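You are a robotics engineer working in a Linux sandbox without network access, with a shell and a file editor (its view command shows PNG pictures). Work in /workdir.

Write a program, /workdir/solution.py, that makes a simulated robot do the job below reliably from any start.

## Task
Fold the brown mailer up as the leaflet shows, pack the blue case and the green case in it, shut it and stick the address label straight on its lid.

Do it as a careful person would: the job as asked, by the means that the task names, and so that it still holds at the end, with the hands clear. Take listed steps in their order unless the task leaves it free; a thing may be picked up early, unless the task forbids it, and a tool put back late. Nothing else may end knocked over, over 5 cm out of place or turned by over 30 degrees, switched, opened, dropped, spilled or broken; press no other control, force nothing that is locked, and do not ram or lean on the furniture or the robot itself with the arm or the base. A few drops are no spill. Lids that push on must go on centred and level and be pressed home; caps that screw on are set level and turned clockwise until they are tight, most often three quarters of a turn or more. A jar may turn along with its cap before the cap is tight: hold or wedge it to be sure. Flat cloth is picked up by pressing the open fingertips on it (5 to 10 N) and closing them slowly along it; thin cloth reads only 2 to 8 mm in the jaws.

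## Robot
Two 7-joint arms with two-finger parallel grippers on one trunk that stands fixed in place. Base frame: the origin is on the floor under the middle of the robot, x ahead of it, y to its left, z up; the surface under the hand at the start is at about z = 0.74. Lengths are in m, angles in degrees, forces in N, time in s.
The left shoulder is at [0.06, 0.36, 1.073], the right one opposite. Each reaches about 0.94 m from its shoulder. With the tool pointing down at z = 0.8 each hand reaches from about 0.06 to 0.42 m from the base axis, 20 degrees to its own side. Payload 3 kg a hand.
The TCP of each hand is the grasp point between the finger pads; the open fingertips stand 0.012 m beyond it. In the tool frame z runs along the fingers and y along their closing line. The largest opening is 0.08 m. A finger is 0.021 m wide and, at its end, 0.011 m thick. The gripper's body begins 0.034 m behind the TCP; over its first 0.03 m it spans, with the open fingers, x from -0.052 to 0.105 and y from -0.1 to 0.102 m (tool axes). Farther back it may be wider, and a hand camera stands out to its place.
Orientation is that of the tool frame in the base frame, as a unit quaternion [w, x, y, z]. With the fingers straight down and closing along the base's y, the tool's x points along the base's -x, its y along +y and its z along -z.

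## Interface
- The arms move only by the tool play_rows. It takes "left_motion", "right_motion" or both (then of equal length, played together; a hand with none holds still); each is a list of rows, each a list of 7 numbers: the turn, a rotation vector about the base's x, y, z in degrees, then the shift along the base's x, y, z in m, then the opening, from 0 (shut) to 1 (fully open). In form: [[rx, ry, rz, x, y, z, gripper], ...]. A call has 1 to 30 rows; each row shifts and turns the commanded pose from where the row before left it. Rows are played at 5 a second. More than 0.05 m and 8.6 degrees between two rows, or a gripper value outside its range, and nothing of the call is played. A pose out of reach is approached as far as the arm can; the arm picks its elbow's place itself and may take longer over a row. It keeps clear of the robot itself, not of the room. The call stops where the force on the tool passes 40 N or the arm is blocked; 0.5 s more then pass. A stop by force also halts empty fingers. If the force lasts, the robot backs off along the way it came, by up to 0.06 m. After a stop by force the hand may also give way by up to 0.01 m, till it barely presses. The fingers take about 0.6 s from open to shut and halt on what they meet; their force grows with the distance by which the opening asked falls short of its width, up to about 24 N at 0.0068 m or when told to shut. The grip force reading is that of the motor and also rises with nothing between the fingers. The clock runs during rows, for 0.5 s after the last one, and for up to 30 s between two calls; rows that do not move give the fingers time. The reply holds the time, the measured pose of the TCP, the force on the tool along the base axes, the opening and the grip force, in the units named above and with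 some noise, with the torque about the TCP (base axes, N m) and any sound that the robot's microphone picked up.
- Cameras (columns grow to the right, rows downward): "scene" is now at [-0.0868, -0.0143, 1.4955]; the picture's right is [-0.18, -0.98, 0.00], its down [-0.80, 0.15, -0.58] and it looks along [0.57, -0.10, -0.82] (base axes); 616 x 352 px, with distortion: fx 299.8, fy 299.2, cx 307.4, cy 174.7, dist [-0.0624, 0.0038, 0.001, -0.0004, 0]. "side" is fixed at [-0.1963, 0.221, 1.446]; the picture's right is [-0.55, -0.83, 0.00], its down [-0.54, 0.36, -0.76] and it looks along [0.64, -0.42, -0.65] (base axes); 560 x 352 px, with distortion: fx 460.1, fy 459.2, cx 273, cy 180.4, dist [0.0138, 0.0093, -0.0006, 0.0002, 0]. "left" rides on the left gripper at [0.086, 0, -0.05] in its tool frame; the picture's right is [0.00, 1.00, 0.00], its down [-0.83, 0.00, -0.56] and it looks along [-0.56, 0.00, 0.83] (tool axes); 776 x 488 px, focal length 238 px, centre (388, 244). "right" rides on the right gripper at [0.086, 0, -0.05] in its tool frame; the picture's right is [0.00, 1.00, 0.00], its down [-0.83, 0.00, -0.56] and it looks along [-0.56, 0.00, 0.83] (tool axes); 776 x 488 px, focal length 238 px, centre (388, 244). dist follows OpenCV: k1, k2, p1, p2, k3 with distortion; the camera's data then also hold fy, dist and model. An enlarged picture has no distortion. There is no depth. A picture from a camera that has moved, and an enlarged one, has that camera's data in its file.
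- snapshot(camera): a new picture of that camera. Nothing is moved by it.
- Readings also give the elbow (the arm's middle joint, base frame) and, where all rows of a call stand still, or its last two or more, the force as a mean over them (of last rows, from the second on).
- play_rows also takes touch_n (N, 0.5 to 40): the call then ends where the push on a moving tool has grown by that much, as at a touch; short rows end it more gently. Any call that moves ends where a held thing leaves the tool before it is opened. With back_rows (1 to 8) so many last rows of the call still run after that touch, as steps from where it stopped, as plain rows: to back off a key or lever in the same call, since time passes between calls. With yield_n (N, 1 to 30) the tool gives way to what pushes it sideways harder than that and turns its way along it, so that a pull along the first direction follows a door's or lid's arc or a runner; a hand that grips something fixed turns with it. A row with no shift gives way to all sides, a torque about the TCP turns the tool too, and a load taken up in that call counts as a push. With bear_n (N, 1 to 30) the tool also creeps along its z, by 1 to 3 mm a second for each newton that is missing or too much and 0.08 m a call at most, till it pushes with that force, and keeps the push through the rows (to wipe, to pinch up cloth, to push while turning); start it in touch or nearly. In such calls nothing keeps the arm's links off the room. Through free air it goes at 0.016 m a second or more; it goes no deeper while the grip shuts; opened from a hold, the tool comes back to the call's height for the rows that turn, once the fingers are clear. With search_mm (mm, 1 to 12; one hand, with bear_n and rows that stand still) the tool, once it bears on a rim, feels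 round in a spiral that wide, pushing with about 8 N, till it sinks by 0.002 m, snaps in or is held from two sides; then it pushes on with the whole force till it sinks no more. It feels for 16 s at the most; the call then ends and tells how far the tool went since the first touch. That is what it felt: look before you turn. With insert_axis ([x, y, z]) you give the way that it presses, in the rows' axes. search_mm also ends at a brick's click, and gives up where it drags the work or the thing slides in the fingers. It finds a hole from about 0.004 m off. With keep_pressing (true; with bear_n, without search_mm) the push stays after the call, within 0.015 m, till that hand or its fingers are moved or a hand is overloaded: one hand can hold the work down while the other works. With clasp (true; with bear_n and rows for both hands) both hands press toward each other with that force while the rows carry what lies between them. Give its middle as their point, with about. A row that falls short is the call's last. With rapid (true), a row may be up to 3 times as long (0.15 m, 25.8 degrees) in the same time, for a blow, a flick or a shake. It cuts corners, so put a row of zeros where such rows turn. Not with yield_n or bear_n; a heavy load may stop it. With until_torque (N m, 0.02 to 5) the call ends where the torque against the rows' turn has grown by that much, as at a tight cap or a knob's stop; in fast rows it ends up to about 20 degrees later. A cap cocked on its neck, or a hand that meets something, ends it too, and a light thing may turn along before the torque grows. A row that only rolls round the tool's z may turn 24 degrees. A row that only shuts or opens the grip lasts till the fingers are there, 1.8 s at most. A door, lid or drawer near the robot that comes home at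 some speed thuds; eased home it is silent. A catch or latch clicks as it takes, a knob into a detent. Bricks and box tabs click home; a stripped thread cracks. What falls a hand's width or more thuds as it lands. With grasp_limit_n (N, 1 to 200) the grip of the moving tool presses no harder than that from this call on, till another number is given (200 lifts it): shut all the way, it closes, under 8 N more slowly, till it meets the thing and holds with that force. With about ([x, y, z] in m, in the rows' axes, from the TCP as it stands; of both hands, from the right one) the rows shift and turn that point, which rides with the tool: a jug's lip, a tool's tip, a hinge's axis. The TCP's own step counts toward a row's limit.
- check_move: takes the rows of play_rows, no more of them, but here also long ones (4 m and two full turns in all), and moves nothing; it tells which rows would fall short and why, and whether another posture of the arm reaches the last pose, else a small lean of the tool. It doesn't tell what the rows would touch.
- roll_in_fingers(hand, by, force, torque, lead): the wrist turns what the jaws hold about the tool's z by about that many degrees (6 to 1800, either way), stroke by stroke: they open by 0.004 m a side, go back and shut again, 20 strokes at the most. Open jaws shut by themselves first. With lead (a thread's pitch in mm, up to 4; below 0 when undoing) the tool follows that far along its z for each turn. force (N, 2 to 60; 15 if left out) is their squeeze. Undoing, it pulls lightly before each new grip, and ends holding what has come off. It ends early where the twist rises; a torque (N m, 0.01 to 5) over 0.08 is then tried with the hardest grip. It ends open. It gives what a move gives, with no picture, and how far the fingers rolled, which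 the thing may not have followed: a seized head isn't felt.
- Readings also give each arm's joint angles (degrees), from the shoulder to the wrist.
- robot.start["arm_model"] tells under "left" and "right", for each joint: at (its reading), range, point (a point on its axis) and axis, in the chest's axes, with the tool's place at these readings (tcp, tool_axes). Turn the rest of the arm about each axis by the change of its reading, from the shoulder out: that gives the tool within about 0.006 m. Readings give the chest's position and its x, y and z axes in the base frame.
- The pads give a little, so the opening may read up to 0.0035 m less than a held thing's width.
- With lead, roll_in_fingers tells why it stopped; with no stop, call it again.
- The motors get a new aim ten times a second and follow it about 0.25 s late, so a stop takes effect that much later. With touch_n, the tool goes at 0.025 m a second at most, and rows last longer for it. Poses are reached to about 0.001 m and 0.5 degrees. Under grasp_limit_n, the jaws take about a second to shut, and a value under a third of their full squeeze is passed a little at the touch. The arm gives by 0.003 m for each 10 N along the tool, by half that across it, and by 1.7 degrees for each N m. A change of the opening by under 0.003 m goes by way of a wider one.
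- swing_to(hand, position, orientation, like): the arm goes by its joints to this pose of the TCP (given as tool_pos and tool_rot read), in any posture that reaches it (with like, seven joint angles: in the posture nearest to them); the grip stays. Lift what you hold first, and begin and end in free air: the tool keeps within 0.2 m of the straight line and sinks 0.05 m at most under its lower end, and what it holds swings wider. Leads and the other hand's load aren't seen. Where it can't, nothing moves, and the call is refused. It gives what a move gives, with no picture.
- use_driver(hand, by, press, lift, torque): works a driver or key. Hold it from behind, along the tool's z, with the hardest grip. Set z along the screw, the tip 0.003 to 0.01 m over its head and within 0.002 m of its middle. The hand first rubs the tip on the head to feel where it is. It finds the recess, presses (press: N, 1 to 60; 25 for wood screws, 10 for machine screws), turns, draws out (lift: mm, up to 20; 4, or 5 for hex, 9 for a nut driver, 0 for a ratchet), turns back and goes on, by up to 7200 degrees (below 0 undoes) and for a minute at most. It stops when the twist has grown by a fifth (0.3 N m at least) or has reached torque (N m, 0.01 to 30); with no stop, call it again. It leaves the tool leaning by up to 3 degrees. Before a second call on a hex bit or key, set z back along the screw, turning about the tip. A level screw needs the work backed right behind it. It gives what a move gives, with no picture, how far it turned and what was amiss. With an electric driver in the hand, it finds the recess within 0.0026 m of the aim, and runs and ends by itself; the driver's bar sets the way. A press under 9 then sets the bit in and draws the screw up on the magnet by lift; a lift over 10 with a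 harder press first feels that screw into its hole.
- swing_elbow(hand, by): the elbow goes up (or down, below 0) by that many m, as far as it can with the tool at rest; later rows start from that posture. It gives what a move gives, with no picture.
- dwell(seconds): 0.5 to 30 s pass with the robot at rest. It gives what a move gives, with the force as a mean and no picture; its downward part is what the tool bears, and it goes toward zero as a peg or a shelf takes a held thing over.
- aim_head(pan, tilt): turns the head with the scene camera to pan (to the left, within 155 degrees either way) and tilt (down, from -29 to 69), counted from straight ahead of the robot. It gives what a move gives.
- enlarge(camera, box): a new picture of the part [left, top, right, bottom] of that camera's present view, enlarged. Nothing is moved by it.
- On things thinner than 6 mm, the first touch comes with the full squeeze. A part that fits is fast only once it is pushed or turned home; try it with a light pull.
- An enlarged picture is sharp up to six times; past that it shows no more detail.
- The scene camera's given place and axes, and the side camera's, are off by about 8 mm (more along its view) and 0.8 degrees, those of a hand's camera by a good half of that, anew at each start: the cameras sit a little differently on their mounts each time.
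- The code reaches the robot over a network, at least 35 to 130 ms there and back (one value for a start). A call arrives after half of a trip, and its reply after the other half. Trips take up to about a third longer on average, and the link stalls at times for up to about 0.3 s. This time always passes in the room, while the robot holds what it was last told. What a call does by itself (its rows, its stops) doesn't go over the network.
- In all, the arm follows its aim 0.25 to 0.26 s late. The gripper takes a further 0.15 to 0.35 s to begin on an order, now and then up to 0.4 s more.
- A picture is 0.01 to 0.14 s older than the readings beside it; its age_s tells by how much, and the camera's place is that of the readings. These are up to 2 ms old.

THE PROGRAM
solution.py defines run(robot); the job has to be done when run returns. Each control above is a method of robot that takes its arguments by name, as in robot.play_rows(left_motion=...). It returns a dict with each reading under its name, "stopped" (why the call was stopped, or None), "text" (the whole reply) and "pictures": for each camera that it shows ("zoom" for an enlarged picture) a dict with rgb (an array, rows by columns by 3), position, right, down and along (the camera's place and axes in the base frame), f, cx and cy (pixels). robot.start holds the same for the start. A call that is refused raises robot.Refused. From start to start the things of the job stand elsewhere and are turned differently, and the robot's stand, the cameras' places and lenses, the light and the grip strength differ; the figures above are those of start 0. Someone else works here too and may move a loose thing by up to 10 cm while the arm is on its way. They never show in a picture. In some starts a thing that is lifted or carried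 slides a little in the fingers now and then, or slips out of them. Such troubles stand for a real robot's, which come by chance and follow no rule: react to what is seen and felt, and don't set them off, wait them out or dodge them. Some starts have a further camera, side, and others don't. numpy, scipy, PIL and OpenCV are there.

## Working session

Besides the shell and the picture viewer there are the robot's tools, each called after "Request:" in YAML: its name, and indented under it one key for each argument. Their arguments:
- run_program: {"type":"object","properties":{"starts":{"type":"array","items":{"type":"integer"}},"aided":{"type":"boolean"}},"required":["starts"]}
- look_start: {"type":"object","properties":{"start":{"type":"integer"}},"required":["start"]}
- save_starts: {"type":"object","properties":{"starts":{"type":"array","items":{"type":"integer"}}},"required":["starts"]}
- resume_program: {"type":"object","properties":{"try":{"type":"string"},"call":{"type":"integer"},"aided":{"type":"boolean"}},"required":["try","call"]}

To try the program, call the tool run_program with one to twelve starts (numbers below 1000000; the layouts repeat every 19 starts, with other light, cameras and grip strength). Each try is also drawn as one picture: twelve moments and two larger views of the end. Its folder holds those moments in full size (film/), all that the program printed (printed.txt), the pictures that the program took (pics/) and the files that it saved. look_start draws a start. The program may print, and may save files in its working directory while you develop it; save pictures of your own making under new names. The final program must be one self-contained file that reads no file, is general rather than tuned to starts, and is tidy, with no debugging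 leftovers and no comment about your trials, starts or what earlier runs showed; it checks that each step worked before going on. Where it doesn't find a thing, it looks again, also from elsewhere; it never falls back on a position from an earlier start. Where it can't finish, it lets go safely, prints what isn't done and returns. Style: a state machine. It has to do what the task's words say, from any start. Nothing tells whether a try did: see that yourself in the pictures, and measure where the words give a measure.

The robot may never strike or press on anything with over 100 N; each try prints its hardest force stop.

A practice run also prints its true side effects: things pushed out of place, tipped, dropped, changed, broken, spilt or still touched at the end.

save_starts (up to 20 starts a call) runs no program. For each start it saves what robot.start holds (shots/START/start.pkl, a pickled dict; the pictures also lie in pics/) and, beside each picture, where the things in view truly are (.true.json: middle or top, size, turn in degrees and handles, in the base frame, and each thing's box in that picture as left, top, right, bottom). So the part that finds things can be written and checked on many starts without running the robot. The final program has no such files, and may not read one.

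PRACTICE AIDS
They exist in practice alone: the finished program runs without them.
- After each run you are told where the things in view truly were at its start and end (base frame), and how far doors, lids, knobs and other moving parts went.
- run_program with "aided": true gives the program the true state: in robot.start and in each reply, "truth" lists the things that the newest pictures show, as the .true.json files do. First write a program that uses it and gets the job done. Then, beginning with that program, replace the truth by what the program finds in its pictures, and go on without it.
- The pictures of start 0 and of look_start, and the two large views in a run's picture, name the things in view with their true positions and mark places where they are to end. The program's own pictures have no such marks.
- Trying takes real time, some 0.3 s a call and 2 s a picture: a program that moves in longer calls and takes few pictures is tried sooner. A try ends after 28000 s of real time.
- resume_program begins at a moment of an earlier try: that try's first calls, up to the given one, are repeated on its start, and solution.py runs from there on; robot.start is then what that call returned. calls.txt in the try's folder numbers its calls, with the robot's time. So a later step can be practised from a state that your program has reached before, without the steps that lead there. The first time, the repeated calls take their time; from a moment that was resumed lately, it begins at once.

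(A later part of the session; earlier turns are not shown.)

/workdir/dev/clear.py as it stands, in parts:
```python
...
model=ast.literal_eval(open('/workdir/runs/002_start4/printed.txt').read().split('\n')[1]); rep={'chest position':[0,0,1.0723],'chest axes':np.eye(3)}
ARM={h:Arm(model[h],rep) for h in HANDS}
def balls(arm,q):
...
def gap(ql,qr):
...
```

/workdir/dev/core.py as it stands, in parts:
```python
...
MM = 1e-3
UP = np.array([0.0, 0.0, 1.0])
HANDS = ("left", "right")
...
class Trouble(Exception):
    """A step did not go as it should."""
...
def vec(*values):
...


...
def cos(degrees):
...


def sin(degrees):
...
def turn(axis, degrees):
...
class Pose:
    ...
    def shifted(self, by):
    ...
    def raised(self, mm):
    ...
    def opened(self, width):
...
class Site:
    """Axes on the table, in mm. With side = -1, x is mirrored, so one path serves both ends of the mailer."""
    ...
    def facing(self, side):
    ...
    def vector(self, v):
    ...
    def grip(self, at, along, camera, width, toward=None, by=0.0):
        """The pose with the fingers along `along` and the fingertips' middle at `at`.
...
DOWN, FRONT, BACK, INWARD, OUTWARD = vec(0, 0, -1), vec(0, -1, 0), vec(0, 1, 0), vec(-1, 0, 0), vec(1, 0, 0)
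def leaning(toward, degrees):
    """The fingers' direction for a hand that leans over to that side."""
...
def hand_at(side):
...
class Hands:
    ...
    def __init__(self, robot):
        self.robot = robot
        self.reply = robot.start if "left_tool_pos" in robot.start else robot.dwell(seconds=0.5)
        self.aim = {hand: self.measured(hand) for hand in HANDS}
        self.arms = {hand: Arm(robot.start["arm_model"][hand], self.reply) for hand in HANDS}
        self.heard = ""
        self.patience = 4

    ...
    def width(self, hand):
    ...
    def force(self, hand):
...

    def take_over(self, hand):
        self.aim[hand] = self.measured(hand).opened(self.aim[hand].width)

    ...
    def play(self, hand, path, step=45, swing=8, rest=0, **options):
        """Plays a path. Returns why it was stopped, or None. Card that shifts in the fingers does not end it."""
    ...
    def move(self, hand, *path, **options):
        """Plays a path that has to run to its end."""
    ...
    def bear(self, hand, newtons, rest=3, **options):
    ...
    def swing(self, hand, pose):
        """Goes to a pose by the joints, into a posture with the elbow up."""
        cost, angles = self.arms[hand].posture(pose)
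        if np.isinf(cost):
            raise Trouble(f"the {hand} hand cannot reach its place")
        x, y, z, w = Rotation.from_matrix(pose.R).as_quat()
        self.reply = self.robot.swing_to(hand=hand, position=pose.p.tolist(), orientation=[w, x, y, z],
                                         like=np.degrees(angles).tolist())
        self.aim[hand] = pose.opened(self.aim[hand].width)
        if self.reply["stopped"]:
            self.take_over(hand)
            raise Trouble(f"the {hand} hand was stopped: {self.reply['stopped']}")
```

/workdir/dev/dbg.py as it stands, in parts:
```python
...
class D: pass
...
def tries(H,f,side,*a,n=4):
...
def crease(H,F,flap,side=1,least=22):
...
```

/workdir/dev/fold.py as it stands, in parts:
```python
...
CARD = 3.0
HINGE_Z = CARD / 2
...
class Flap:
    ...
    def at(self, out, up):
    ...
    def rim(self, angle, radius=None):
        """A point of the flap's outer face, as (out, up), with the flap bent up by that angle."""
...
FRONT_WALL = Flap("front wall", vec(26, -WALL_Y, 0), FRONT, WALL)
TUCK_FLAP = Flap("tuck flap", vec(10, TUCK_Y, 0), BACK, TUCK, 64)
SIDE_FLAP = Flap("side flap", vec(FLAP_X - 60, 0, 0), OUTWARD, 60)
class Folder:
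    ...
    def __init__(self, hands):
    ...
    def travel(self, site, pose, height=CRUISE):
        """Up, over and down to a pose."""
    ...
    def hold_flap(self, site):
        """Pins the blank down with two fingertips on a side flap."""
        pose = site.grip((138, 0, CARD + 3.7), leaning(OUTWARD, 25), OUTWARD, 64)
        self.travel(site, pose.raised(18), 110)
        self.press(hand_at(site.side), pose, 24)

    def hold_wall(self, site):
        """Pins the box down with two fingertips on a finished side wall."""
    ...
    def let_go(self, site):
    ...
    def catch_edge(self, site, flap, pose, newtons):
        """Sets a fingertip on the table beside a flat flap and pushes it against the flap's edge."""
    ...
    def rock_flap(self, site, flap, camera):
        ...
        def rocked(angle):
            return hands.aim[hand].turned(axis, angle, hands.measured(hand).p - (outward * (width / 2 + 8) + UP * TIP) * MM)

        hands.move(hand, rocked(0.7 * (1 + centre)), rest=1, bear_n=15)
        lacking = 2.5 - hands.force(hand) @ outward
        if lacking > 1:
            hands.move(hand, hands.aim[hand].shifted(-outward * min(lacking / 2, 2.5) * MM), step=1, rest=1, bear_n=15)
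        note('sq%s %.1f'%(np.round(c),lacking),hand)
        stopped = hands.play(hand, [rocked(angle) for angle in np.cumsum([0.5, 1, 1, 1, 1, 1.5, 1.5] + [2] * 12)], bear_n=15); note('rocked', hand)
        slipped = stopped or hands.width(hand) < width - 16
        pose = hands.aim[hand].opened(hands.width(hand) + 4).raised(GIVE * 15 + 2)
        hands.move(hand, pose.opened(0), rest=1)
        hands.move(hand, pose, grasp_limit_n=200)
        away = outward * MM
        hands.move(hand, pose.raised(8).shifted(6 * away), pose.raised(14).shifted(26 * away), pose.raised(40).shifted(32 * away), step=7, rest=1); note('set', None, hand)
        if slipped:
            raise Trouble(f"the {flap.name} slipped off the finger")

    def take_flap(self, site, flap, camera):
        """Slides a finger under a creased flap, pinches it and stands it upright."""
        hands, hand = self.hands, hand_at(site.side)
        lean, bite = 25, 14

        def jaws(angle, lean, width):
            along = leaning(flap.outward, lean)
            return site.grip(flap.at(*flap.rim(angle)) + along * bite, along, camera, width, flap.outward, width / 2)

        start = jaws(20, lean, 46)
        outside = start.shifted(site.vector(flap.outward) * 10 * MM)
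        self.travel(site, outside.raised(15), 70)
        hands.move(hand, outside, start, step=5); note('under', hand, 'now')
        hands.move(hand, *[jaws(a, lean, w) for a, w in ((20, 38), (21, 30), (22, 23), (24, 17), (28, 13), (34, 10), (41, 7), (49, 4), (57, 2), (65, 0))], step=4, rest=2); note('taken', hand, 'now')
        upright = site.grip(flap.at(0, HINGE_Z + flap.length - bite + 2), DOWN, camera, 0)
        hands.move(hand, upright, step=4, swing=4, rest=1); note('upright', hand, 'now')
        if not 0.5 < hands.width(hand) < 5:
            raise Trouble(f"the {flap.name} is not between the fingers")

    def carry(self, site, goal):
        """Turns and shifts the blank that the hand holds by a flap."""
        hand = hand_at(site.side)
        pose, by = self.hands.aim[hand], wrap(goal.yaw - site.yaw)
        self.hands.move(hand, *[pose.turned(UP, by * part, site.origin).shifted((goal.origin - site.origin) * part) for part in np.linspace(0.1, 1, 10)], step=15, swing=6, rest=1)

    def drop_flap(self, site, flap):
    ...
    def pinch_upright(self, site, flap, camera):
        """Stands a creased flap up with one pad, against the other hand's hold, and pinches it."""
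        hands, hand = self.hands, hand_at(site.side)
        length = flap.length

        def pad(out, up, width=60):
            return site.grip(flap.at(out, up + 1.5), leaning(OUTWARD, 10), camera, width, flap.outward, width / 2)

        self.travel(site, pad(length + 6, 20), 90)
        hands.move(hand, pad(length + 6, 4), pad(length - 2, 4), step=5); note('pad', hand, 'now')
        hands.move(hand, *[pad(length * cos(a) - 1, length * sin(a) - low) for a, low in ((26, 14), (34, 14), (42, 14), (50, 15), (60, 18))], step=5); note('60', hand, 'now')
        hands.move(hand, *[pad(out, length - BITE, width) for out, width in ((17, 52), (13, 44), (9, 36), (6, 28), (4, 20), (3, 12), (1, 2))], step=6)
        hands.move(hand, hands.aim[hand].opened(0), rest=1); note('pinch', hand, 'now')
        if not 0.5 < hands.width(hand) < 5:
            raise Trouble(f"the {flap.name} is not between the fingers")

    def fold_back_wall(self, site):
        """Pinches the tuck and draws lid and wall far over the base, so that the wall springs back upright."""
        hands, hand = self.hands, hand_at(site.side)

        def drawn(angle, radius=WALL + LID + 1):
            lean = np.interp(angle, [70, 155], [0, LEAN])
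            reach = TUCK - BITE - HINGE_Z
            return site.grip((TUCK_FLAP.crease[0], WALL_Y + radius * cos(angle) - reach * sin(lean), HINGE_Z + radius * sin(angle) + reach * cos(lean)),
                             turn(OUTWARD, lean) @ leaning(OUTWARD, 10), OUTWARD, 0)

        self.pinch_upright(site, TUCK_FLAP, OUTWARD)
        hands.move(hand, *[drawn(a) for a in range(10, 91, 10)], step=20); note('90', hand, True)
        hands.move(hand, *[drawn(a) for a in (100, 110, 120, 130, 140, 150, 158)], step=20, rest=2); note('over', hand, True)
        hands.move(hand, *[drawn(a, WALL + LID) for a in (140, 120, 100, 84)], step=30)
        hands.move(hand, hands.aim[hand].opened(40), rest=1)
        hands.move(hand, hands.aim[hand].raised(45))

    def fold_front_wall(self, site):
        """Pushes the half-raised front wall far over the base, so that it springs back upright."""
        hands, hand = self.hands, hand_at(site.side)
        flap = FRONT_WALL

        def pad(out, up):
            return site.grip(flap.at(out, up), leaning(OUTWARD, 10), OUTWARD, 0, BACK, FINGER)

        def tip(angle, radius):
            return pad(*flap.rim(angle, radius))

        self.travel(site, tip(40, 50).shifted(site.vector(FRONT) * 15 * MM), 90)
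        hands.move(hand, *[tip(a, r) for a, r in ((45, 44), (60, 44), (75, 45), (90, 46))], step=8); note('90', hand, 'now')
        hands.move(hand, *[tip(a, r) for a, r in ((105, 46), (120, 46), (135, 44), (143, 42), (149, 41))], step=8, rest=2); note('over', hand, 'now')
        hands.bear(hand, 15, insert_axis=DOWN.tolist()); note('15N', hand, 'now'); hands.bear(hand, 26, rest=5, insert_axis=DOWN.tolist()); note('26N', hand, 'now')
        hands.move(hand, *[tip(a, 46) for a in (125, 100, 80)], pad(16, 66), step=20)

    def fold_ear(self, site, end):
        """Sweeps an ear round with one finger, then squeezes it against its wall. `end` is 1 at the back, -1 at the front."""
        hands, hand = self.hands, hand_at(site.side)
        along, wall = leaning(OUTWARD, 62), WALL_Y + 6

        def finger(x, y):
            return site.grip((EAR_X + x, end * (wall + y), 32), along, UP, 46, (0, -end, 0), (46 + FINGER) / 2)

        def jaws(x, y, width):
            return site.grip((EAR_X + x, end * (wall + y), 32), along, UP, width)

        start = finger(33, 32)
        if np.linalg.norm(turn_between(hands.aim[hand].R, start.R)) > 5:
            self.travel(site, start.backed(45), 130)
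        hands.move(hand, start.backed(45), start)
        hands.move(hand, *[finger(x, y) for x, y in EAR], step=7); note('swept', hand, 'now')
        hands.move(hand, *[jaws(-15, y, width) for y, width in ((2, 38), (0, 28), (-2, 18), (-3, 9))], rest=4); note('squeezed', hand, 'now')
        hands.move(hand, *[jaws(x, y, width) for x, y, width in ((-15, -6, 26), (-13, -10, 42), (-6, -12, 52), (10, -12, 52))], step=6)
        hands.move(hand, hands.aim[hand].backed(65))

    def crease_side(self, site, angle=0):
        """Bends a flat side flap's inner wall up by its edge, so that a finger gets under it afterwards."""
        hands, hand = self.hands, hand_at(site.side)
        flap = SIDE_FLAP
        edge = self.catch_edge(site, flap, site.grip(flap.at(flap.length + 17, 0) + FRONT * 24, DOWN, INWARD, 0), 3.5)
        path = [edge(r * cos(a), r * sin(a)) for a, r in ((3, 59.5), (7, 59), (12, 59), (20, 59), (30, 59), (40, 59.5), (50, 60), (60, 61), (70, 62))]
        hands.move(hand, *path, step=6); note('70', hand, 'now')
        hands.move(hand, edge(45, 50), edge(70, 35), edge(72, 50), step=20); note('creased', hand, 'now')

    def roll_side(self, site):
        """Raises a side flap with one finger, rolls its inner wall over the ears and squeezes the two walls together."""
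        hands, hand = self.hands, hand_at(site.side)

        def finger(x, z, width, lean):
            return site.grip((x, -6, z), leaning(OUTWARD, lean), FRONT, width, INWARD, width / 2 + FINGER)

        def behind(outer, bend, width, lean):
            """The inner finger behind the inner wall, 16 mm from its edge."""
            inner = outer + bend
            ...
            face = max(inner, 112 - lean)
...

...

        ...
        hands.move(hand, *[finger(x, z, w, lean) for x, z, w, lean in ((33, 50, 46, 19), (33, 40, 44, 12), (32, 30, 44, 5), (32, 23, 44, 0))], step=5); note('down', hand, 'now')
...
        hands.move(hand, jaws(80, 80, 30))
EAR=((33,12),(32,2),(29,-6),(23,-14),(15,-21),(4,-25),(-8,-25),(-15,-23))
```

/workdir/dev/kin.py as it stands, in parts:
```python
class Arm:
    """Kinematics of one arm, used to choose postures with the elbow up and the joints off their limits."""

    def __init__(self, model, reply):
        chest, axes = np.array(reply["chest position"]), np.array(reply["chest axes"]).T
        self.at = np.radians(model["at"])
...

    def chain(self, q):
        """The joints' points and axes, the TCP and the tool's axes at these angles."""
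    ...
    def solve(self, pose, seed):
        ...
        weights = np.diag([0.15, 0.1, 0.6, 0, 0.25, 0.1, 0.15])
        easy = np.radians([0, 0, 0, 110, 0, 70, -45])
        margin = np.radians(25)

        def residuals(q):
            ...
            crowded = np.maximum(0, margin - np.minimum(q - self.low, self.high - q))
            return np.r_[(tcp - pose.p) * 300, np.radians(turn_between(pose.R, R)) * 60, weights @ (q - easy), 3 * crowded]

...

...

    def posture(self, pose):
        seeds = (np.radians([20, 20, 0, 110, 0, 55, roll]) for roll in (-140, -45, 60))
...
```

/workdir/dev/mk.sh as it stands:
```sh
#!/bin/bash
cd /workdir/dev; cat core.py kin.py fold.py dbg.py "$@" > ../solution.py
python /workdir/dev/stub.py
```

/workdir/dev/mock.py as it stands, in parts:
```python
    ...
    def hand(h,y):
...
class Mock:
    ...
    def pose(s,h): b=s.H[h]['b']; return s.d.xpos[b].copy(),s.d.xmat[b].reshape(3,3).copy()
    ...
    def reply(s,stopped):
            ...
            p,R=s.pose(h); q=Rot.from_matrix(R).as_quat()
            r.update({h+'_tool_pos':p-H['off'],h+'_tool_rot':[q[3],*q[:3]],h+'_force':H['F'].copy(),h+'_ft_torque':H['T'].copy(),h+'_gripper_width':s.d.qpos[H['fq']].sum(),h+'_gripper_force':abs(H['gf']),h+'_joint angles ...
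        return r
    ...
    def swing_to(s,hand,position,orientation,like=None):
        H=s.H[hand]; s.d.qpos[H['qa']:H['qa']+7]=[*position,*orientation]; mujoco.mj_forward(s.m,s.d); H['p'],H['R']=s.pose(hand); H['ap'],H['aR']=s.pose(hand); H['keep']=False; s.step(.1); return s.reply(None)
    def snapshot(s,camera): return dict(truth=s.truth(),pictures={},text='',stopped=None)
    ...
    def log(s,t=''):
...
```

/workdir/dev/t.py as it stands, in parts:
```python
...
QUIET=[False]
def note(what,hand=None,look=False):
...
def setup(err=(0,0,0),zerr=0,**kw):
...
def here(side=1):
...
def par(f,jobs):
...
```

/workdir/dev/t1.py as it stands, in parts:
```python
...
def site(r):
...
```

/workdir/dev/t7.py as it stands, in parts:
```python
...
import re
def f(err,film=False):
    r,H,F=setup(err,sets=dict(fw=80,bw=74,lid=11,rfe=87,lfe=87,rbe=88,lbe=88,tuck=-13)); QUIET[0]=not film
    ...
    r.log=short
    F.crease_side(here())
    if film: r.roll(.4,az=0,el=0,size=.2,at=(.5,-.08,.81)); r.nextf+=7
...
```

```bash
cd /workdir/dev; python - <<'E'
s=open('kin.py').read()
s=s.replace("        easy = np.radians([0, 0, 0, 110, 0, 70, -45])\n","").replace("weights @ (q - easy)","weights @ (q - self.EASY)")
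s=s.replace('''off their limits."""
''','''off their limits."""

    EASY = np.radians([0, 0, 25, 110, 0, 70, -45])
''')
open('kin.py','w').write(s)
E
cat > c1.py <<'E'
exec(open('/workdir/dev/clear.py').read())
for q3 in(0,20,35):
    Arm.EASY=np.radians([0, 0, q3, 110, 0, 70, -45])
    print('q3',q3)
    for bx,by in((.28,-.03),(.28,-.12),(.45,-.03),(.45,-.12),(.57,-.08)):
        S=Site(vec(bx,by,.74),-90); L=S.facing(-1); o=[]
        for lean in(25,33):
            ql=ARM['left'].posture(L.grip((138,0,6.7),leaning(OUTWARD,lean),OUTWARD,64))[1]; el=ARM['left'].chain(ql)[0][3]
            for p in(S.grip((26,-70,40),leaning(OUTWARD,10),OUTWARD,0),S.grip((10,60,130),leaning(OUTWARD,10),OUTWARD,0),S.grip((10,210,10),leaning(OUTWARD,10),OUTWARD,0),S.grip((10,-90,100),turn(OUTWARD,10)@leaning(OUTWARD,10),OUTWARD,0),S.grip((60,0,20),DOWN,FRONT,0)):
                qr=ARM['right'].posture(p)[1]; o.append(gap(ql,qr)[0])
            o.append('|')
        qe=ARM['right'].posture(S.grip((150,50,60),leaning(OUTWARD,62),UP,0))[1]
        print(bx,by,*o,'elb',el.round(2),ARM['right'].chain(qe)[0][3].round(2),np.degrees(ql).round())
print(np.degrees(ARM['left'].low),np.degrees(ARM['left'].high))
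E
python c1.py
```

```text
q3 0
0.28 -0.03 69 64 50 104 73 | 99 98 87 134 84 | elb [0.19 0.25 1.35] [ 0.22 -0.35  1.36] [  34.   17.   10.  157.  128.   27. -174.]
0.28 -0.12 4 54 38 45 14 | 45 94 63 75 48 | elb [0.16 0.2  1.34] [ 0.22 -0.39  1.36] [  59.   22.   -2.  147.  132.   25. -163.]
0.45 -0.03 121 142 144 136 73 | 131 90 78 125 84 | elb [0.25 0.26 1.32] [ 0.28 -0.35  1.32] [  25.   26.    4.  138.   93.   27. -150.]
0.45 -0.12 99 142 141 138 73 | 131 152 152 149 84 | elb [0.34 0.38 1.23] [ 0.27 -0.4   1.32] [-16.  48.  39. 138. -33.  -8. -46.]
0.57 -0.08 83 61 89 82 67 | 121 80 91 116 84 | elb [0.3  0.27 1.27] [ 0.32 -0.39  1.27] [  18.   38.   10.  117.   68.   25. -128.]
q3 20
0.28 -0.03 75 66 85 105 73 | 106 103 121 137 84 | elb [0.22 0.28 1.35] [ 0.22 -0.38  1.36] [  14.   20.   27.  155.  131.   22. -181.]
0.28 -0.12 9 58 56 50 73 | 51 96 93 77 84 | elb [0.19 0.22 1.33] [ 0.21 -0.42  1.36] [  42.   23.   13.  145.  134.   20. -170.]
0.45 -0.03 121 142 144 127 73 | 131 152 152 149 84 | elb [0.32 0.46 1.24] [ 0.28 -0.4   1.31] [-33.  47.  44. 147. -26.  -5. -64.]
0.45 -0.12 95 142 144 137 73 | 130 152 152 149 84 | elb [0.34 0.38 1.24] [ 0.27 -0.45  1.31] [-16.  48.  41. 139. -23.  -8. -54.]
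0.57 -0.08 119 118 144 97 73 | 131 139 152 121 84 | elb [0.35 0.39 1.23] [ 0.31 -0.44  1.26] [-18.  50.  42. 123.   9.   9. -88.]
q3 35
0.28 -0.03 81 70 113 105 73 | 110 106 149 138 84 | elb [0.23 0.29 1.34] [ 0.22 -0.4   1.35] [   7.   21.   33.  155.  132.   20. -184.]
0.28 -0.12 15 57 79 52 73 | 53 96 118 80 84 | elb [0.21 0.23 1.33] [ 0.2  -0.44  1.35] [  32.   24.   22.  144.  137.   17. -176.]
0.45 -0.03 121 142 144 117 73 | 131 152 152 142 84 | elb [0.32 0.46 1.25] [ 0.28 -0.45  1.3 ] [-33.  47.  46. 147. -18.  -5. -71.]
0.45 -0.12 121 142 144 129 73 | 131 152 152 149 84 | elb [0.34 0.38 1.24] [ 0.25 -0.49  1.3 ] [-16.  48.  43. 140. -14.  -8. -63.]
0.57 -0.08 121 142 144 112 73 | 131 152 152 129 84 | elb [0.35 0.41 1.22] [ 0.31 -0.49  1.24] [-21.  52.  43. 124.  -1.   8. -81.]
[-164.  -99. -164.    6. -164.  -33. -209.] [164.  99. 164. 174. 164. 179. 119.]
```

```bash
cd /workdir/dev; python - <<'E'
s=open('kin.py').read()
s=s.replace('''    def posture(self, pose):''','''    def balls(self, q):
        """Spheres (centres, radii) that cover the arm from its elbow to its hand."""
        points, axes, tcp, R = self.chain(q)
        wrist = points[5] - axes[5] * ((points[5] - points[4]) @ axes[4 + 1])
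        forearm = axes[4] * np.sign(axes[4] @ (wrist - points[3]))
        bulge = axes[5] * self.bulge
        links = [(points[3] - 0.06 * axes[3], points[3] + 0.06 * axes[3], 0.06), (wrist - 0.33 * forearm, wrist - 0.2 * forearm, 0.06),
                 (wrist - 0.2 * forearm + 0.07 * bulge, wrist + 0.085 * bulge, 0.045), (wrist + 0.06 * bulge, wrist, 0.052),
                 (wrist, tcp + R @ (0, 0, -0.21), 0.052), (tcp + R @ (0, 0, -0.25), tcp + R @ (0, 0, -0.13), 0.045),
                 (tcp + R @ (0, -0.078, -0.07), tcp + R @ (0, 0.078, -0.07), 0.035), (tcp + R @ (-0.038, 0, -0.065), tcp + R @ (0.095, 0, -0.067), 0.02)]
        return np.vstack([np.linspace(a, b, 7) for a, b, _ in links]), np.repeat([radius for _, _, radius in links], 7)

    def gap(self, q, other, other_q):
        """The least distance to the other arm, in mm."""
        (centres, radii), (others, other_radii) = self.balls(q), other.balls(other_q)
        return (np.linalg.norm(centres[:, None] - others, axis=2) - radii[:, None] - other_radii).min() / MM

    def posture(self, pose):''').replace("axes[4 + 1]","axes[5]")
s=s.replace("def __init__(self, model, reply):\n","def __init__(self, hand, model, reply):\n        self.bulge = 1 if hand == \"right\" else -1\n")
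open('kin.py','w').write(s)
s=open('core.py').read()
s=s.replace('Arm(robot.start["arm_model"][hand], self.reply)','Arm(hand, robot.start["arm_model"][hand], self.reply)')
s=s.replace('''        cost, angles = self.arms[hand].posture(pose)
        if np.isinf(cost):
            raise Trouble(f"the {hand} hand cannot reach its place")
        x, y, z, w = Rotation.from_matrix(pose.R).as_quat()
        self.reply = self.robot.swing_to(hand=hand, position=pose.p.tolist(), orientation=[w, x, y, z],
                                         like=np.degrees(angles).tolist())
        self.aim[hand] = pose.opened(self.aim[hand].width)
        if self.reply["stopped"]:
            self.take_over(hand)
            raise Trouble(f"the {hand} hand was stopped: {self.reply['stopped']}")
''','''        arm, other = self.arms[hand], HANDS[hand == "left"]
        aside = vec(0, 0.08 if hand == "left" else -0.08, 0)
        for steps in range(4):
            goal = pose.shifted(aside * steps)
            cost, angles = arm.posture(goal)
            if np.isinf(cost):
                raise Trouble(f"the {hand} hand cannot reach its place")
            if min(arm.gap(q, self.arms[other], self.joints(other)) for q in np.linspace(self.joints(hand), angles, 12)) > 30:
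                break
            if steps == 3:
                raise Trouble(f"the {other} arm is in the way")
            print('ASIDE',hand); self.move(hand, self.aim[hand].shifted(aside))
        x, y, z, w = Rotation.from_matrix(goal.R).as_quat()
        self.reply = self.robot.swing_to(hand=hand, position=goal.p.tolist(), orientation=[w, x, y, z],
                                         like=np.degrees(angles).tolist())
        self.aim[hand] = goal.opened(self.aim[hand].width)
        if self.reply["stopped"]:
            self.take_over(hand)
            raise Trouble(f"the {hand} hand was stopped: {self.reply['stopped']}")
        if steps:
            self.move(hand, pose)
''')
s=s.replace('''    def take_over(self, hand):''','''    def joints(self, hand):
        return np.radians(self.reply[hand + "_joint angles"])

    def take_over(self, hand):''')
open('core.py','w').write(s)
s=open('clear.py').read().replace("Arm(model[h],rep)","Arm(h,model[h],rep)"); open('clear.py','w').write(s)
s=open('fold.py').read()
s=s.replace("site.grip((138, 0, CARD + 3.7), leaning(OUTWARD, 25), OUTWARD, 64)","site.grip((138, 0, CARD + 4.4), leaning(OUTWARD, 30), OUTWARD, 64)")
s=s.replace('''        stopped = hands.play(hand, [rocked(angle) for angle in np.cumsum([0.5, 1, 1, 1, 1, 1.5, 1.5] + [2] * 12)], bear_n=15)''','''        path = [rocked(angle).shifted(-outward * DRIFT * sin(angle) * MM) for angle in np.cumsum([0.5, 1, 1, 1, 1, 1.5, 1.5] + [2] * 12)]
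        stopped = hands.play(hand, path, bear_n=15, insert_axis=DOWN.tolist())''')
s+="DRIFT=14\n"
open('fold.py','w').write(s)
# mock: keep joint angles
s=open('mock.py').read()
s=s.replace("s.start['arm_model'][h]['at'] if hasattr(s,'start') else [0,0,0,120,0,50,0]","H.get('q',[-30,0,0,120,0,50,0])").replace("H=s.H[hand]; s.d.qpos[H['qa']","H=s.H[hand]; H['q']=like; s.d.qpos[H['qa']")
open('mock.py','w').write(s)
E
cat > c1.py <<'E'
exec(open('/workdir/dev/clear.py').read())
S=Site(vec(.3,-.12,.74),-90); L=S.facing(-1)
ql=ARM['left'].posture(L.grip((138,0,6.7),leaning(OUTWARD,25),OUTWARD,64))[1]
for p in(S.grip((26,-70,40),leaning(OUTWARD,10),OUTWARD,0),S.grip((10,60,130),leaning(OUTWARD,10),OUTWARD,0),S.grip((60,0,20),DOWN,FRONT,0)):
    qr=ARM['right'].posture(p)[1]; print(gap(ql,qr),ARM['right'].gap(qr,ARM['left'],ql))
E
python c1.py
cat > t8.py <<'E'
exec(open('/workdir/dev/t.py').read())
def f(what,a,err):
    r,H,F=setup(err,sets={what:a}); QUIET[0]=True
    if what=='fw': F.take_flap(here(),FRONT_WALL,OUTWARD)
    else: F.hold_flap(here(-1)); F.pinch_upright(here(),TUCK_FLAP,OUTWARD)
    r.log('w%.1f'%H.width('right'))
par(f,[(w,a,e) for w in('fw','tuck') for a in(12,17) for e in((0,3,0),(0,-3,0))])
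E
python t8.py
```

```text
(12, 'w', 'bulge') 11.8101055247219
(59, 'bulge', 'blk') 56.52071306209216
(73, 'blk', 'hand') 63.437409386207094
('fw', 12, (0, 3, 0)) TROUBLE the front wall is not between the fingers
x          t=10 fw=11 | at 14.8 0.9 z0.0 yaw0.5 tilt0  | Rpad-fw:0
('fw', 12, (0, -3, 0)) TROUBLE the front wall is not between the fingers
x          t=10 fw=12 | at 8.5 0.5 z0.0 yaw0.3 tilt0  | Rpad-fw:1
('fw', 17, (0, 3, 0)) TROUBLE the front wall is not between the fingers
x          t=10 fw=16 | at 17.5 0.9 z0.0 yaw0.6 tilt0  | Rpad-fw:0
('fw', 17, (0, -3, 0)) TROUBLE the front wall is not between the fingers
x          t=10 fw=16 | at 13.2 0.6 z0.0 yaw0.5 tilt0  | Rpad-fw:0
('tuck', 12, (0, 3, 0)) w4.4       t=18 tuck=83 | at -3.3 0.7 z0.2 yaw-0.7 tilt0  | Lfin-lwt:14 Rpad-tuck:19
('tuck', 12, (0, -3, 0)) w3.2       t=20 tuck=87 | at -5.5 1.3 z0.1 yaw-1.1 tilt0  | Lfin-lwt:12 Rpad-tuck:16
('tuck', 17, (0, 3, 0)) w4.1       t=19 tuck=84 | at -2.5 0.6 z0.2 yaw-0.5 tilt0  | Lfin-lwt:14 Rpad-tuck:16
('tuck', 17, (0, -3, 0)) w2.6       t=18 tuck=90 | at -2.9 0.6 z0.1 yaw-0.7 tilt0  | Lfin-lwt:12 Rpad-tuck:11
```

```bash
cd /workdir/dev; python - <<'E'
s=open('fold.py').read()
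a=s.index("    def take_flap"); b=s.index("    def carry")
s=s[:a]+'''    def take_flap(self, site, flap, camera, angle):
        """Slides a finger under a flap that stands up at that angle, pinches it and stands it upright."""
        hands, hand = self.hands, hand_at(site.side)
        along = leaning(flap.outward, 25)
        bite = min((flap.rim(angle)[1] - 6.5) / -along[2], 15)

        def jaws(angle, width, command=None):
            pose = site.grip(flap.at(*flap.rim(angle)) + along * bite, along, camera, width, flap.outward, width / 2)
            return pose.opened(width if command is None else command)

        stall = CARD / sin(25 + angle) + bite / np.tan(np.radians(25 + angle))
        start = jaws(angle, 46)
        outward = site.vector(flap.outward) * MM
        self.travel(site, start.shifted(12 * outward).raised(15), 70)
        hands.move(hand, start.shifted(12 * outward), start.shifted(-3 * outward), step=5); note('under', hand, 'now')
        hands.move(hand, *[jaws(angle, width).shifted(-3 * outward) for width in np.linspace(40, stall, 5)], step=4)
        path = [jaws(a, np.interp(a, [angle, 65], [stall - 2, CARD]), 0).shifted(-3 * outward) for a in np.linspace(angle, 65, 12)]
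        hands.move(hand, path[0], rest=3); note('stalled', hand, 'now')
        hands.move(hand, *path[1:], rest=1); note('taken', hand, 'now')
        upright = site.grip(flap.at(-3, HINGE_Z + flap.length - bite + 2), DOWN, camera, 0)
        hands.move(hand, upright, step=4, swing=4, rest=1); note('upright', hand, 'now')
        if not 0.5 < hands.width(hand) < 5:
            raise Trouble(f"the {flap.name} is not between the fingers")

'''+s[b:]
open('fold.py','w').write(s)
E
cat > t8.py <<'E'
exec(open('/workdir/dev/t.py').read())
def f(a,da,err,z):
    r,H,F=setup(err,z,sets={'fw':a}); QUIET[0]=True
    F.take_flap(here(),FRONT_WALL,OUTWARD,a+da)
    r.log('w%.1f F%s'%(H.width('right'),H.force('right')))
par(f,[(a,da,e,z) for a in(13,17,24) for da,e,z in((0,(0,0,0),0),(3,(0,3,0),1),(-3,(0,-3,0),1),(3,(0,-3,0),-1))])
E
python t8.py
```

```text
(13, 0, (0, 0, 0), 0) TROUBLE the front wall is not between the fingers
x          t=12 fw=28 bw=9 lid=2 | at 45.1 0.2 z10.6 yaw0.1 tilt11  | Rpad-fw:21 Rfin-fw:5
(13, 3, (0, 3, 0), 1) TROUBLE the front wall is not between the fingers
x          t=12 fw=11(23) | at 61.1 0.1 z0.0 yaw0.1 tilt0  | Rpad-fw:23 Rfin-fw:9
(13, -3, (0, -3, 0), 1) TROUBLE the front wall is not between the fingers
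x          t=12 fw=11(20) | at 41.8 0.2 z0.0 yaw0.0 tilt0  | Rpad-fw:10 Rfin-fw:5
(13, 3, (0, -3, 0), -1) TROUBLE the front wall is not between the fingers
x          t=12 fw=48 bw=5 | at 32.4 0.1 z4.0 yaw0.1 tilt5  | Rpad-fw:21 Rfin-fw:4
(17, 0, (0, 0, 0), 0) TROUBLE the front wall is not between the fingers
x          t=12 fw=65 bw=3 | at 23.5 0.1 z2.1 yaw0.1 tilt3  | Rpad-fw:22 Rfin-fw:3
(17, 3, (0, 3, 0), 1) TROUBLE the front wall is not between the fingers
x          t=12 fw=64 bw=2 | at 27.9 0.1 z1.2 yaw0.1 tilt2  | Rpad-fw:23 Rfin-fw:5
(17, -3, (0, -3, 0), 1) TROUBLE the front wall is not between the fingers
x          t=12 fw=57 bw=5 | at 24.4 0.2 z4.4 yaw0.1 tilt5  | Rpad-fw:17 Rfin-fw:3
(17, 3, (0, -3, 0), -1) TROUBLE the front wall is not between the fingers
x          t=12 fw=70 | at 18.0 0.1 z0.2 yaw0.1 tilt0  | Rpad-fw:23 Rfin-fw:2
(24, 0, (0, 0, 0), 0) w4.8 F[0.  0.1 1.7] t=12 fw=78 | at 13.3 0.0 z0.5 yaw0.1 tilt1  | Rpad-fw:22
(24, 3, (0, 3, 0), 1) TROUBLE the front wall is not between the fingers
x          t=12 fw=66 | at 26.9 -0.1 z0.7 yaw0.1 tilt1  | Rpad-fw:23 Rfin-fw:1
(24, -3, (0, -3, 0), 1) w4.0 F[0.  0.1 1.7] t=12 fw=82 bw=2 | at 5.4 0.1 z1.7 yaw0.1 tilt2  | Rpad-fw:12
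(24, 3, (0, -3, 0), -1) TROUBLE the front wall is not between the fingers
x          t=12 fw=72 | at 15.8 0.1 z-0.0 yaw0.1 tilt0  | Rpad-fw:20 Rfin-fw:1
```

```bash
cd /workdir/dev; python - <<'E'
s=open('fold.py').read()
a=s.index("    def take_flap"); b=s.index("    def carry")
s=s[:a]+'''    def take_flap(self, site, flap, camera):
        """Slides a finger under a creased flap, pinches it and stands it upright."""
        hands, hand = self.hands, hand_at(site.side)
        along, bite = leaning(flap.outward, 25), 14

        def jaws(angle, width):
            return site.grip(flap.at(*flap.rim(angle)) + along * bite, along, camera, width, flap.outward, width / 2)

        start = jaws(20, 46)
        outside = start.shifted(site.vector(flap.outward) * 10 * MM)
        self.travel(site, outside.raised(15), 70)
        hands.move(hand, outside, start, step=5)
        hands.move(hand, *[jaws(*stage) for stage in ((20, 38), (20, 30), (21, 23), (22, 17), (25, 13), (31, 10), (39, 7), (48, 4), (57, 2), (65, 0))], step=4, rest=2); note('taken', hand)
        upright = site.grip(flap.at(0, HINGE_Z + flap.length - bite + 2), DOWN, camera, 0)
        hands.move(hand, upright, step=4, swing=4, rest=1); note('upright', hand, 'now')
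        if not 0.5 < hands.width(hand) < 8:
            raise Trouble(f"the {flap.name} is not between the fingers")

'''+s[b:]
a=s.index("    def crease_side"); b=s.index("    def roll_side")
s=s[:a]+'''    def crease_side(self, site, kind='side', newtons=5):
        """Bends a flat side flap's inner wall up by its edge, so that a finger gets under it afterwards."""
        hands, hand = self.hands, hand_at(site.side)
        flap = SIDE_FLAP
        if kind == 'side':
            pose = site.grip(flap.at(flap.length + 17, 0) + FRONT * 24, DOWN, INWARD, 0)
        else:
            pose = site.grip(flap.at(flap.length + 8, 0.9) + FRONT * 24, leaning(OUTWARD, 5), FRONT, 76, OUTWARD, 38)
        edge = self.catch_edge(site, flap, pose, newtons)
        push = dict(bear_n=newtons, insert_axis=site.vector(INWARD).tolist())
        hands.move(hand, *[edge(60 * cos(a), 60 * sin(a)) for a in (0.5, 1.5, 3, 4.5, 6, 8, 10, 12, 15)], **push); note('15', hand, 'now')
        shift = hands.aim[hand].p - edge(60 * cos(15), 60 * sin(15)).p
        hands.move(hand, *[edge(r * cos(a), r * sin(a)).shifted(shift) for a, r in ((20, 60), (30, 60), (40, 60.5), (50, 61), (60, 62), (66, 63))], step=6); note('66', hand, 'now')
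        hands.move(hand, edge(45, 50), edge(66, 38), edge(70, 80), step=20); note('creased', hand, 'now')

'''+s[b:]
open('fold.py','w').write(s)
E
sed -i 's/F.crease_side(here())/F.crease_side(here(),kind)/; s/def f(err,film=False)/def f(err,kind,film=False)/' t7.py
python t7.py "[((0,0,0),'pad',True),((3,3,0),'side'),((3,-3,0),'pad'),((-3,3,0),'pad')]"
cat > t8.py <<'E'
exec(open('/workdir/dev/t.py').read())
def f(a,err,z):
    r,H,F=setup(err,z,sets={'fw':a}); QUIET[0]=True
    F.take_flap(here(),FRONT_WALL,OUTWARD)
    r.log('w%.1f F%s'%(H.width('right'),H.force('right')))
par(f,[(a,e,z) for a in(19,22,30) for e,z in(((0,3,0),1),((0,-3,0),1))])
E
python t8.py
```

```text
((0, 0, 0), 'pad', True) 15         t=21 rwt=7 riw=8 | at -0.0 0.2 z0.1 yaw-0.0 tilt0  | Lfin-lwt:12 Rbod-rfe:3 Rfin-table:3 Rpad-riw:2
66         t=23 row=2 rwt=33 riw=32 | at -0.0 0.2 z0.0 yaw-0.0 tilt0  | Rpad-riw:2 Lfin-lwt:11 Rfin-riw:1
creased    t=25 rwt=9(33) riw=9(32) | at -0.0 0.2 z0.1 yaw-0.0 tilt0  | Rfin-riw:1 Lfin-lwt:12 Rpad-riw:0
up         t=34 row=56 rwt=48 riw=37 | at -0.1 0.2 z0.0 yaw-0.0 tilt0  | Lfin-lwt:12 Rfin-riw:2
flat       t=36 row=79 rwt=63 riw=43 | at -0.1 0.2 z0.0 yaw-0.0 tilt0  | Rfin-riw:1 Lfin-lwt:11
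down       t=38 row=88 rwt=71 riw=69 | at -0.1 0.2 z0.0 yaw-0.0 tilt0  | Rfin-riw:1 Lfin-lwt:11 Rpad-row:2 Rpad-riw:2
shut       t=41 row=90 rwt=67 riw=114 | at -0.1 0.4 z0.0 yaw-0.0 tilt0 latch | Rpad-riw:12 Lfin-lwt:11 Rpad-row:14
opened     t=42 row=89 rwt=69 riw=110 | at -0.1 0.4 z0.1 yaw-0.0 tilt0 latch | Rpad-riw:1 Lfin-lwt:12
end        t=43 row=89 rwt=69 riw=110 | at -0.1 0.4 z0.1 yaw-0.0 tilt0 latch | Lfin-lwt:12
((3, 3, 0), 'side') end        t=42 row=89 rwt=64 riw=109(116) low=-11(1) lwt=23 | at 0.1 3.2 z40.7 yaw0.1 tilt12  | Lfin-lwt:12 Rfin-table:1 Rfin-riw:4 Rpad-row:11 Rpad-riw:13
((3, -3, 0), 'pad') end        t=43 row=89 rwt=63 riw=110(116) low=-11(1) lwt=23 | at -0.0 3.0 z40.8 yaw0.0 tilt12  | Lfin-lwt:12 Rfin-table:3 Rbod-rfe:2 Rpad-riw:15 Rfin-riw:4 Rpad-row:13
((-3, 3, 0), 'pad') end        t=43 row=90 rwt=68 riw=111 lwt=-2 liw=2 | at -0.3 1.4 z0.0 yaw-0.1 tilt0 latch | Lfin-lwt:2 Lfin-liw:10 Rfin-table:3 Rbod-rfe:1 Rpad-riw:11 Rfin-riw:5 Rpad-row:15
(19, (0, 3, 0), 1) w5.7 F[-0.6 -0.   1.5] t=10 fw=61 bw=2 | at 27.3 -0.0 z1.7 yaw0.1 tilt2  | Rpad-fw:18
(19, (0, -3, 0), 1) w5.7 F[-0.6 -0.   1.5] t=10 fw=60 bw=2 | at 21.9 0.1 z1.8 yaw0.1 tilt2  | Rpad-fw:17
(22, (0, 3, 0), 1) w4.8 F[-0.2  0.   1.7] t=10 fw=76 bw=2 | at 13.9 -0.0 z1.3 yaw0.1 tilt2  | Rpad-fw:18
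(22, (0, -3, 0), 1) w4.8 F[-0.2  0.   1.7] t=10 fw=76 bw=2 | at 8.1 0.1 z1.3 yaw0.1 tilt2  | Rpad-fw:10
(30, (0, 3, 0), 1) w2.7 F[-0.3  0.   1.4] t=10 fw=81 bw=8 | at 2.7 0.1 z6.7 yaw0.0 tilt8  | Rpad-fw:10 Rfin-fw:3
(30, (0, -3, 0), 1) w2.8 F[-0.5  0.   1.7] t=10 fw=85 bw=4 | at -2.8 0.1 z3.3 yaw0.1 tilt4  | Rpad-fw:14
```

```bash
cd /workdir/dev; python - <<'E'
s=open('fold.py').read()
s=s.replace("pose = site.grip(flap.at(flap.length + 8, 0.9) + FRONT * 24, leaning(OUTWARD, 5), FRONT, 76, OUTWARD, 38)","pose = site.grip(flap.at(flap.length + 8, 0.9) + FRONT * 10, leaning(OUTWARD, 5), FRONT, 48, OUTWARD, 24)")
s=s.replace("""        hands.move(hand, *[jaws(x, 23, width) for x, width in ((68, 38), (72, 31), (75, 24), (78, 17), (80, 10), (80, 0))], rest=3); note('shut', hand, 'now')
        hands.move(hand, jaws(80, 23, 30), rest=1); note('opened', hand, 'now')
        hands.move(hand, jaws(80, 80, 30))""","""        hands.move(hand, *[jaws(x, 23, width) for x, width in ((68, 38), (72, 31), (75, 24), (78, 17), (79, 13))], rest=2); note('near', hand, 'now')
        hands.bear(hand, 8, rest=5); note('seated', hand, 'now')
        hands.move(hand, hands.aim[hand].opened(0), rest=1); note('shut', hand, 'now')
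        hands.move(hand, hands.aim[hand].opened(30), jaws(76, 23, 36), rest=1); note('opened', hand, 'now')
        hands.move(hand, jaws(66, 30, 60), jaws(62, 55, 70), jaws(62, 80, 70), step=10)""")
open('fold.py','w').write(s)
E
python t7.py "[((3,3,0),'side'),((3,-3,0),'pad')]"
cat > e24.py <<'E'
def ang(n): return D.T.get('brown mailer '+n,{}).get('now',0)
def side(H,F,s,kinds):
    n='left' if s<0 else 'right'
    for kind in kinds:
        F.crease_side(here(s),*kind); print(kind,ang(n+' wall top'),ang(n+' inner wall'))
        if ang(n+' wall top')+ang(n+' inner wall')>12: break
    else: raise Trouble('no lift')
    F.roll_side(here(s)); note('SIDE',n,True)
def main(H,F,S):
    crease(H,F,FRONT_WALL)
    tries(H,F.take_flap,1,FRONT_WALL,OUTWARD,n=1); F.carry(D.S,Site(vec(.44,-.11,.74),-90)); F.drop_flap(D.S,FRONT_WALL)
    crease(H,F,TUCK_FLAP,least=16)
    H.move('right',H.aim['right'].raised(80).shifted(vec(-.1,-.1,0)))
    F.hold_flap(here(-1))
    tries(H,F.fold_front_wall,1,n=1); note('FRONT','right')
    tries(H,F.fold_back_wall,1,n=2); note('BACK','right','now')
    F.fold_ear(here(),-1); note('EAR','right','now')
    F.fold_ear(here(),1); note('EAR','right','now')
    F.let_go(S.facing(-1)); F.hold_flap(here(1))
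    F.fold_ear(here(-1),-1); note('EAR','left','now')
    F.fold_ear(here(-1),1); note('EAR','left',True)
    side(H,F,-1,[('side',5),('pad',5),('side',8)])
    F.let_go(S.facing(1)); F.hold_wall(here(-1))
    side(H,F,1,[('pad',5),('side',5),('side',8)])
    F.let_go(S.facing(-1)); note('END','right',True)
E
python - <<'E'
import re
s=open('/workdir/dev/fold.py').read()
# fewer pictures in the early steps
for w in("note('pad', hand, 'now')","note('60', hand, 'now')","note('90', hand, True)","note('over', hand, True)","note('90', hand, 'now')","note('over', hand, 'now')","note('15N', hand, 'now')","note('swept', hand, 'now')","note('squeezed', hand, 'now')"):
    s=s.replace(w,re.sub(r", (True|'now')\)",")",w))
open('/workdir/dev/fold.py','w').write(s)
E
./mk.sh e24.py | tail -3
```

```text
((3, 3, 0), 'side') end        t=47 row=89 rwt=71 riw=108 | at 0.1 0.3 z0.0 yaw0.0 tilt0 latch | Lfin-lwt:12 Rfin-table:1 Rfin-riw:4 Rpad-row:13 Rpad-riw:12 Rbod-rwt:5
((3, -3, 0), 'pad') end        t=47 row=89 rwt=71 riw=108 | at 0.0 0.3 z0.0 yaw0.0 tilt0 latch | Lfin-lwt:12 Rfin-table:3 Rpad-riw:11 Rfin-riw:4 Rpad-row:13 Rbod-rwt:5
stub ok 122 ["TROUBLE the front wall is not between the fingers ['']"]
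```

Request:
run_program:
  starts: [8]
  aided: true

```text
start 8: the program ran to its end; ended at 422 s after 268 calls; force stops 6, the hardest at 40 N; side effects: order box right roll is still touched; picture: runs/045_start8/film.png
truly, at the start (base frame, m): brown mailer middle [0.528, -0.121, 0.741], turned -104.0 degrees; case middle [0.734, 0.2, 0.748], turned 80.0 degrees; brown mailer inside top [0.532, -0.122, 0.743], turned -104.0 degrees; case middle [0.669, 0.064, 0.748], turned -111.0 degrees; address label middle [0.65, -0.473, 0.815], turned -63.0 degrees; brown mailer left inner wall middle [0.571, 0.051, 0.741], turned to -0.0 degrees (shut 90.0, open 0.0); guide pin middle [0.54, 0.315, 0.792], turned -90.0 degrees; brown mailer left wall top middle [0.563, 0.02, 0.741], turned to -0.0 degrees (shut 90.0, open 0.0); small black plate middle [0.655, 0.325, 0.76], turned -90.0 degrees; guide pin middle [0.49, 0.315, 0.792], turned -90.0 degrees; brown mailer left outer wall middle [0.555, -0.011, 0.741], turned to -0.0 degrees (shut 90.0, open 0.0); brown mailer left back ear middle [0.623, -0.042, 0.741], turned to 0.0 degrees (shut 90.0, open 0.0); pin block middle [0.515, 0.315, 0.752], turned -90.0 degrees; brown mailer right inner wall middle [0.486, -0.292, 0.741], turned to -0.0 degrees (shut 90.0, open 0.0); brown mailer right wall top middle [0.494, -0.261, 0.741], turned to -0.0 degrees (shut 90.0, open 0.0); brown mailer right back ear middle [0.575, -0.235, 0.741], turned to 0.0 degrees (shut 90.0, open 0.0)
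truly, at the end (base frame, m): brown mailer middle [0.49, -0.097, 0.741], turned -83.0 degrees; case middle [0.734, 0.2, 0.748], turned 80.0 degrees; brown mailer inside top [0.494, -0.097, 0.743], turned -83.0 degrees; case middle [0.683, 0.064, 0.748], turned -97.0 degrees; address label middle [0.65, -0.473, 0.815], turned -63.0 degrees; brown mailer right wall top middle [0.508, -0.241, 0.741], turned to -0.3 degrees (shut 90.0, open 0.0); brown mailer right outer wall middle [0.504, -0.209, 0.742], turned to 0.0 degrees (shut 90.0, open 0.0); brown mailer right inner wall middle [0.512, -0.272, 0.742], turned to 1.3 degrees (shut 90.0, open 0.0); brown mailer left inner wall middle [0.469, 0.078, 0.743], turned to 1.2 degrees (shut 90.0, open 0.0); brown mailer right front ear middle [0.454, -0.202, 0.769], turned to 5.6 degrees (shut 90.0, open 0.0); brown mailer right back ear middle [0.535, -0.173, 0.774], turned to 87.0 degrees (shut 90.0, open 0.0); brown mailer left wall top middle [0.473, 0.046, 0.742], turned to 1.0 degrees (shut 90.0, open 0.0); brown mailer left outer wall middle [0.476, 0.014, 0.742], turned to 0.0 degrees (shut 90.0, open 0.0); brown mailer right lid wing middle [0.567, -0.181, 0.84], turned to 9.5 degrees (shut 90.0, open 0.0); brown mailer left front ear middle [0.449, -0.021, 0.772], turned to 86.3 degrees (shut 90.0, open 0.0); brown mailer front wall middle [0.44, -0.104, 0.77], turned to 79.1 degrees (shut 90.0, open 0.0)
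truly, parts that move: brown mailer left inner wall turns from 90 (shut) to 0 (open) degrees: -0 at the start, -0 to -0 on the way, -0 at the end; brown mailer left wall top turns from 90 (shut) to 0 (open) degrees: -0 at the start, -0 to -0 on the way, -0 at the end; brown mailer left outer wall turns from 90 (shut) to 0 (open) degrees: -0 at the start, -0 to -0 on the way, -0 at the end; brown mailer left back ear turns from 90 (shut) to 0 (open) degrees: 0 at the start, 0 to 0 on the way, 0 at the end; brown mailer right inner wall turns from 90 (shut) to 0 (open) degrees: -0 at the start, -0 to -0 on the way, -0 at the end; brown mailer right wall top turns from 90 (shut) to 0 (open) degrees: -0 at the start, -0 to -0 on the way, -0 at the end; brown mailer right back ear turns from 90 (shut) to 0 (open) degrees: 0 at the start, 0 to 0 on the way, 0 at the end; brown mailer front wall turns from 90 (shut) to 0 (open) degrees: 0 at the start, 0 to 0 on the way, 0 at the end
142.5] e[ 1.1 -0.3  0.5] F[0.2 0.3 0.1] T[ 0.2  1.  -1. ] w45.7 q[-25  37  25 108  50  67  44] elbow[ 30. -43. 128.] 
swept    t=358 r p[80.1 57.7 37. ] e[ 4.5  0.6 -0.6] F[ 9.1  0.1 -0.1] T[-5.2 40.8 11. ] w46.1 
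squeezed t=361 r p[79.4 48.8 37.2] e[ 3.8  0.2 -0.4] F[ 7.4 -0.9 -1. ] T[-2.  25.9  7. ] w9.2 
EAR      t=364 r p[159.4  40.6  67.1] e[ 1.5  1.  -1. ] F[-0.4 -0.2  0. ] T[ 3.3 -3.7 -3. ] w52.3  | lwt=1 lfe=-7 rlw=10 lbe=-1 rbe=87 rwt=1 llw=-1 @[ 1. -7.  1.] -4 0
travel   t=372 r p[144.5   0.1 122.1] e[0.5 0.1 0.1] F[-1.   0.1 -0.1] T[1.5 3.8 0. ] w64.2 q[ -20   11   29  142   45   36 -128] elbow[ 20. -37. 137.] 
hold     t=379 r p[143.5   0.5  17.3] e[-0.5  0.5  7.1] F[-1.3 -6.2 23.7] T[-10.7  -4.7  -2. ] w64.2 
travel   t=386 l p[-164.1 -112.3  142.1] e[-0.7 -0.2  0.1] F[ 0.  -0.5  0.3] T[-1.   0.1  0. ] w45.9 q[  2   2  32 159 120  49  19] elbow[ 14.  31. 139.] 
swept    t=392 l p[-76.5 -57.   38.3] e[-0.9  0.1  0.7] F[-1.4 -0.   0.3] T[ 2.8 -1.4  1. ] w45.9 
squeezed t=394 l p[-77.1 -47.5  40.1] e[-1.5  1.1  2.5] F[-2.5  0.5  0.3] T[4.1 0.5 5. ] w8.7 
EAR      t=397 l p[-157.2  -39.    68.2] e[0.8 0.6 0.1] F[-0.3 -0.6  0. ] T[-1.5 -3.8  1. ] w52.3  | riw=1 rfe=6 rbe=87 liw=1 lwt=1 lfe=86 rlw=10 lbe=-1 @[5. 3. 2.] -0 0
swept    t=404 l p[-79.8  58.3  39.3] e[-4.2  1.2  1.7] F[-9.4 -0.3  4.4] T[ -5.7 -38.6 -10. ] w46.5 
squeezed t=406 l p[-79.   49.1  39.5] e[-3.4  0.5  1.9] F[-6.3  0.3  4.2] T[ -7.1 -33.4  -6. ] w9.3 
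EAR      t=409 l p[-156.4   39.4   70.3] e[ 1.6 -0.2  2.2] F[-0.3 -0.3 -0.1] T[-1.1 -0.9 -2. ] w52.2  | riw=1 rfe=6 rbe=87 llw=2 liw=1 lbe=90 lfe=86 @[0. 1. 2.] 0 0
travel   t=418 l p[-221.5  -23.3  102.4] e[0.  0.7 0.4] F[-0.2 -0.7 -0.4] T[ 0.2  2.  -5. ] w0.0 q[ -48   43   74  142  -65   46 -187] elbow[ 28.  48. 129.] 
TROUBLE the left hand was stopped: stopped in row 5 (left hand): the force on the tool passed its limit at 40 N (the readings are from after the stop); the commanded pose is now the measured one ["left joints allow a turn about the tool's z of: [30.0, -360.0]", 'stops so far: 6, the hardest at 40 N', 'stopped in row 5 (left hand): the force on the tool passed its limit at 40 N (the readings are from after the stop); the commanded pose is now the measured one']
trouble  t=422 l p[-223.4  -24.5   11.9] e[0. 0. 0.] F[ 0.4 -0.2  0.3] T[ 1.1  0.9 -2. ] w14.0 
trouble  t=422 r p[144.4   0.8  18.6] e[0. 0. 0.] F[ 0.6 -1.3  2.9] T[-10.    0.2   6. ] w64.2  | riw=1 liw=1 rfe=6 rbe=87 rlw=10 lfe=86 fw=79 @[-1. -1.  1.] 0 0
```

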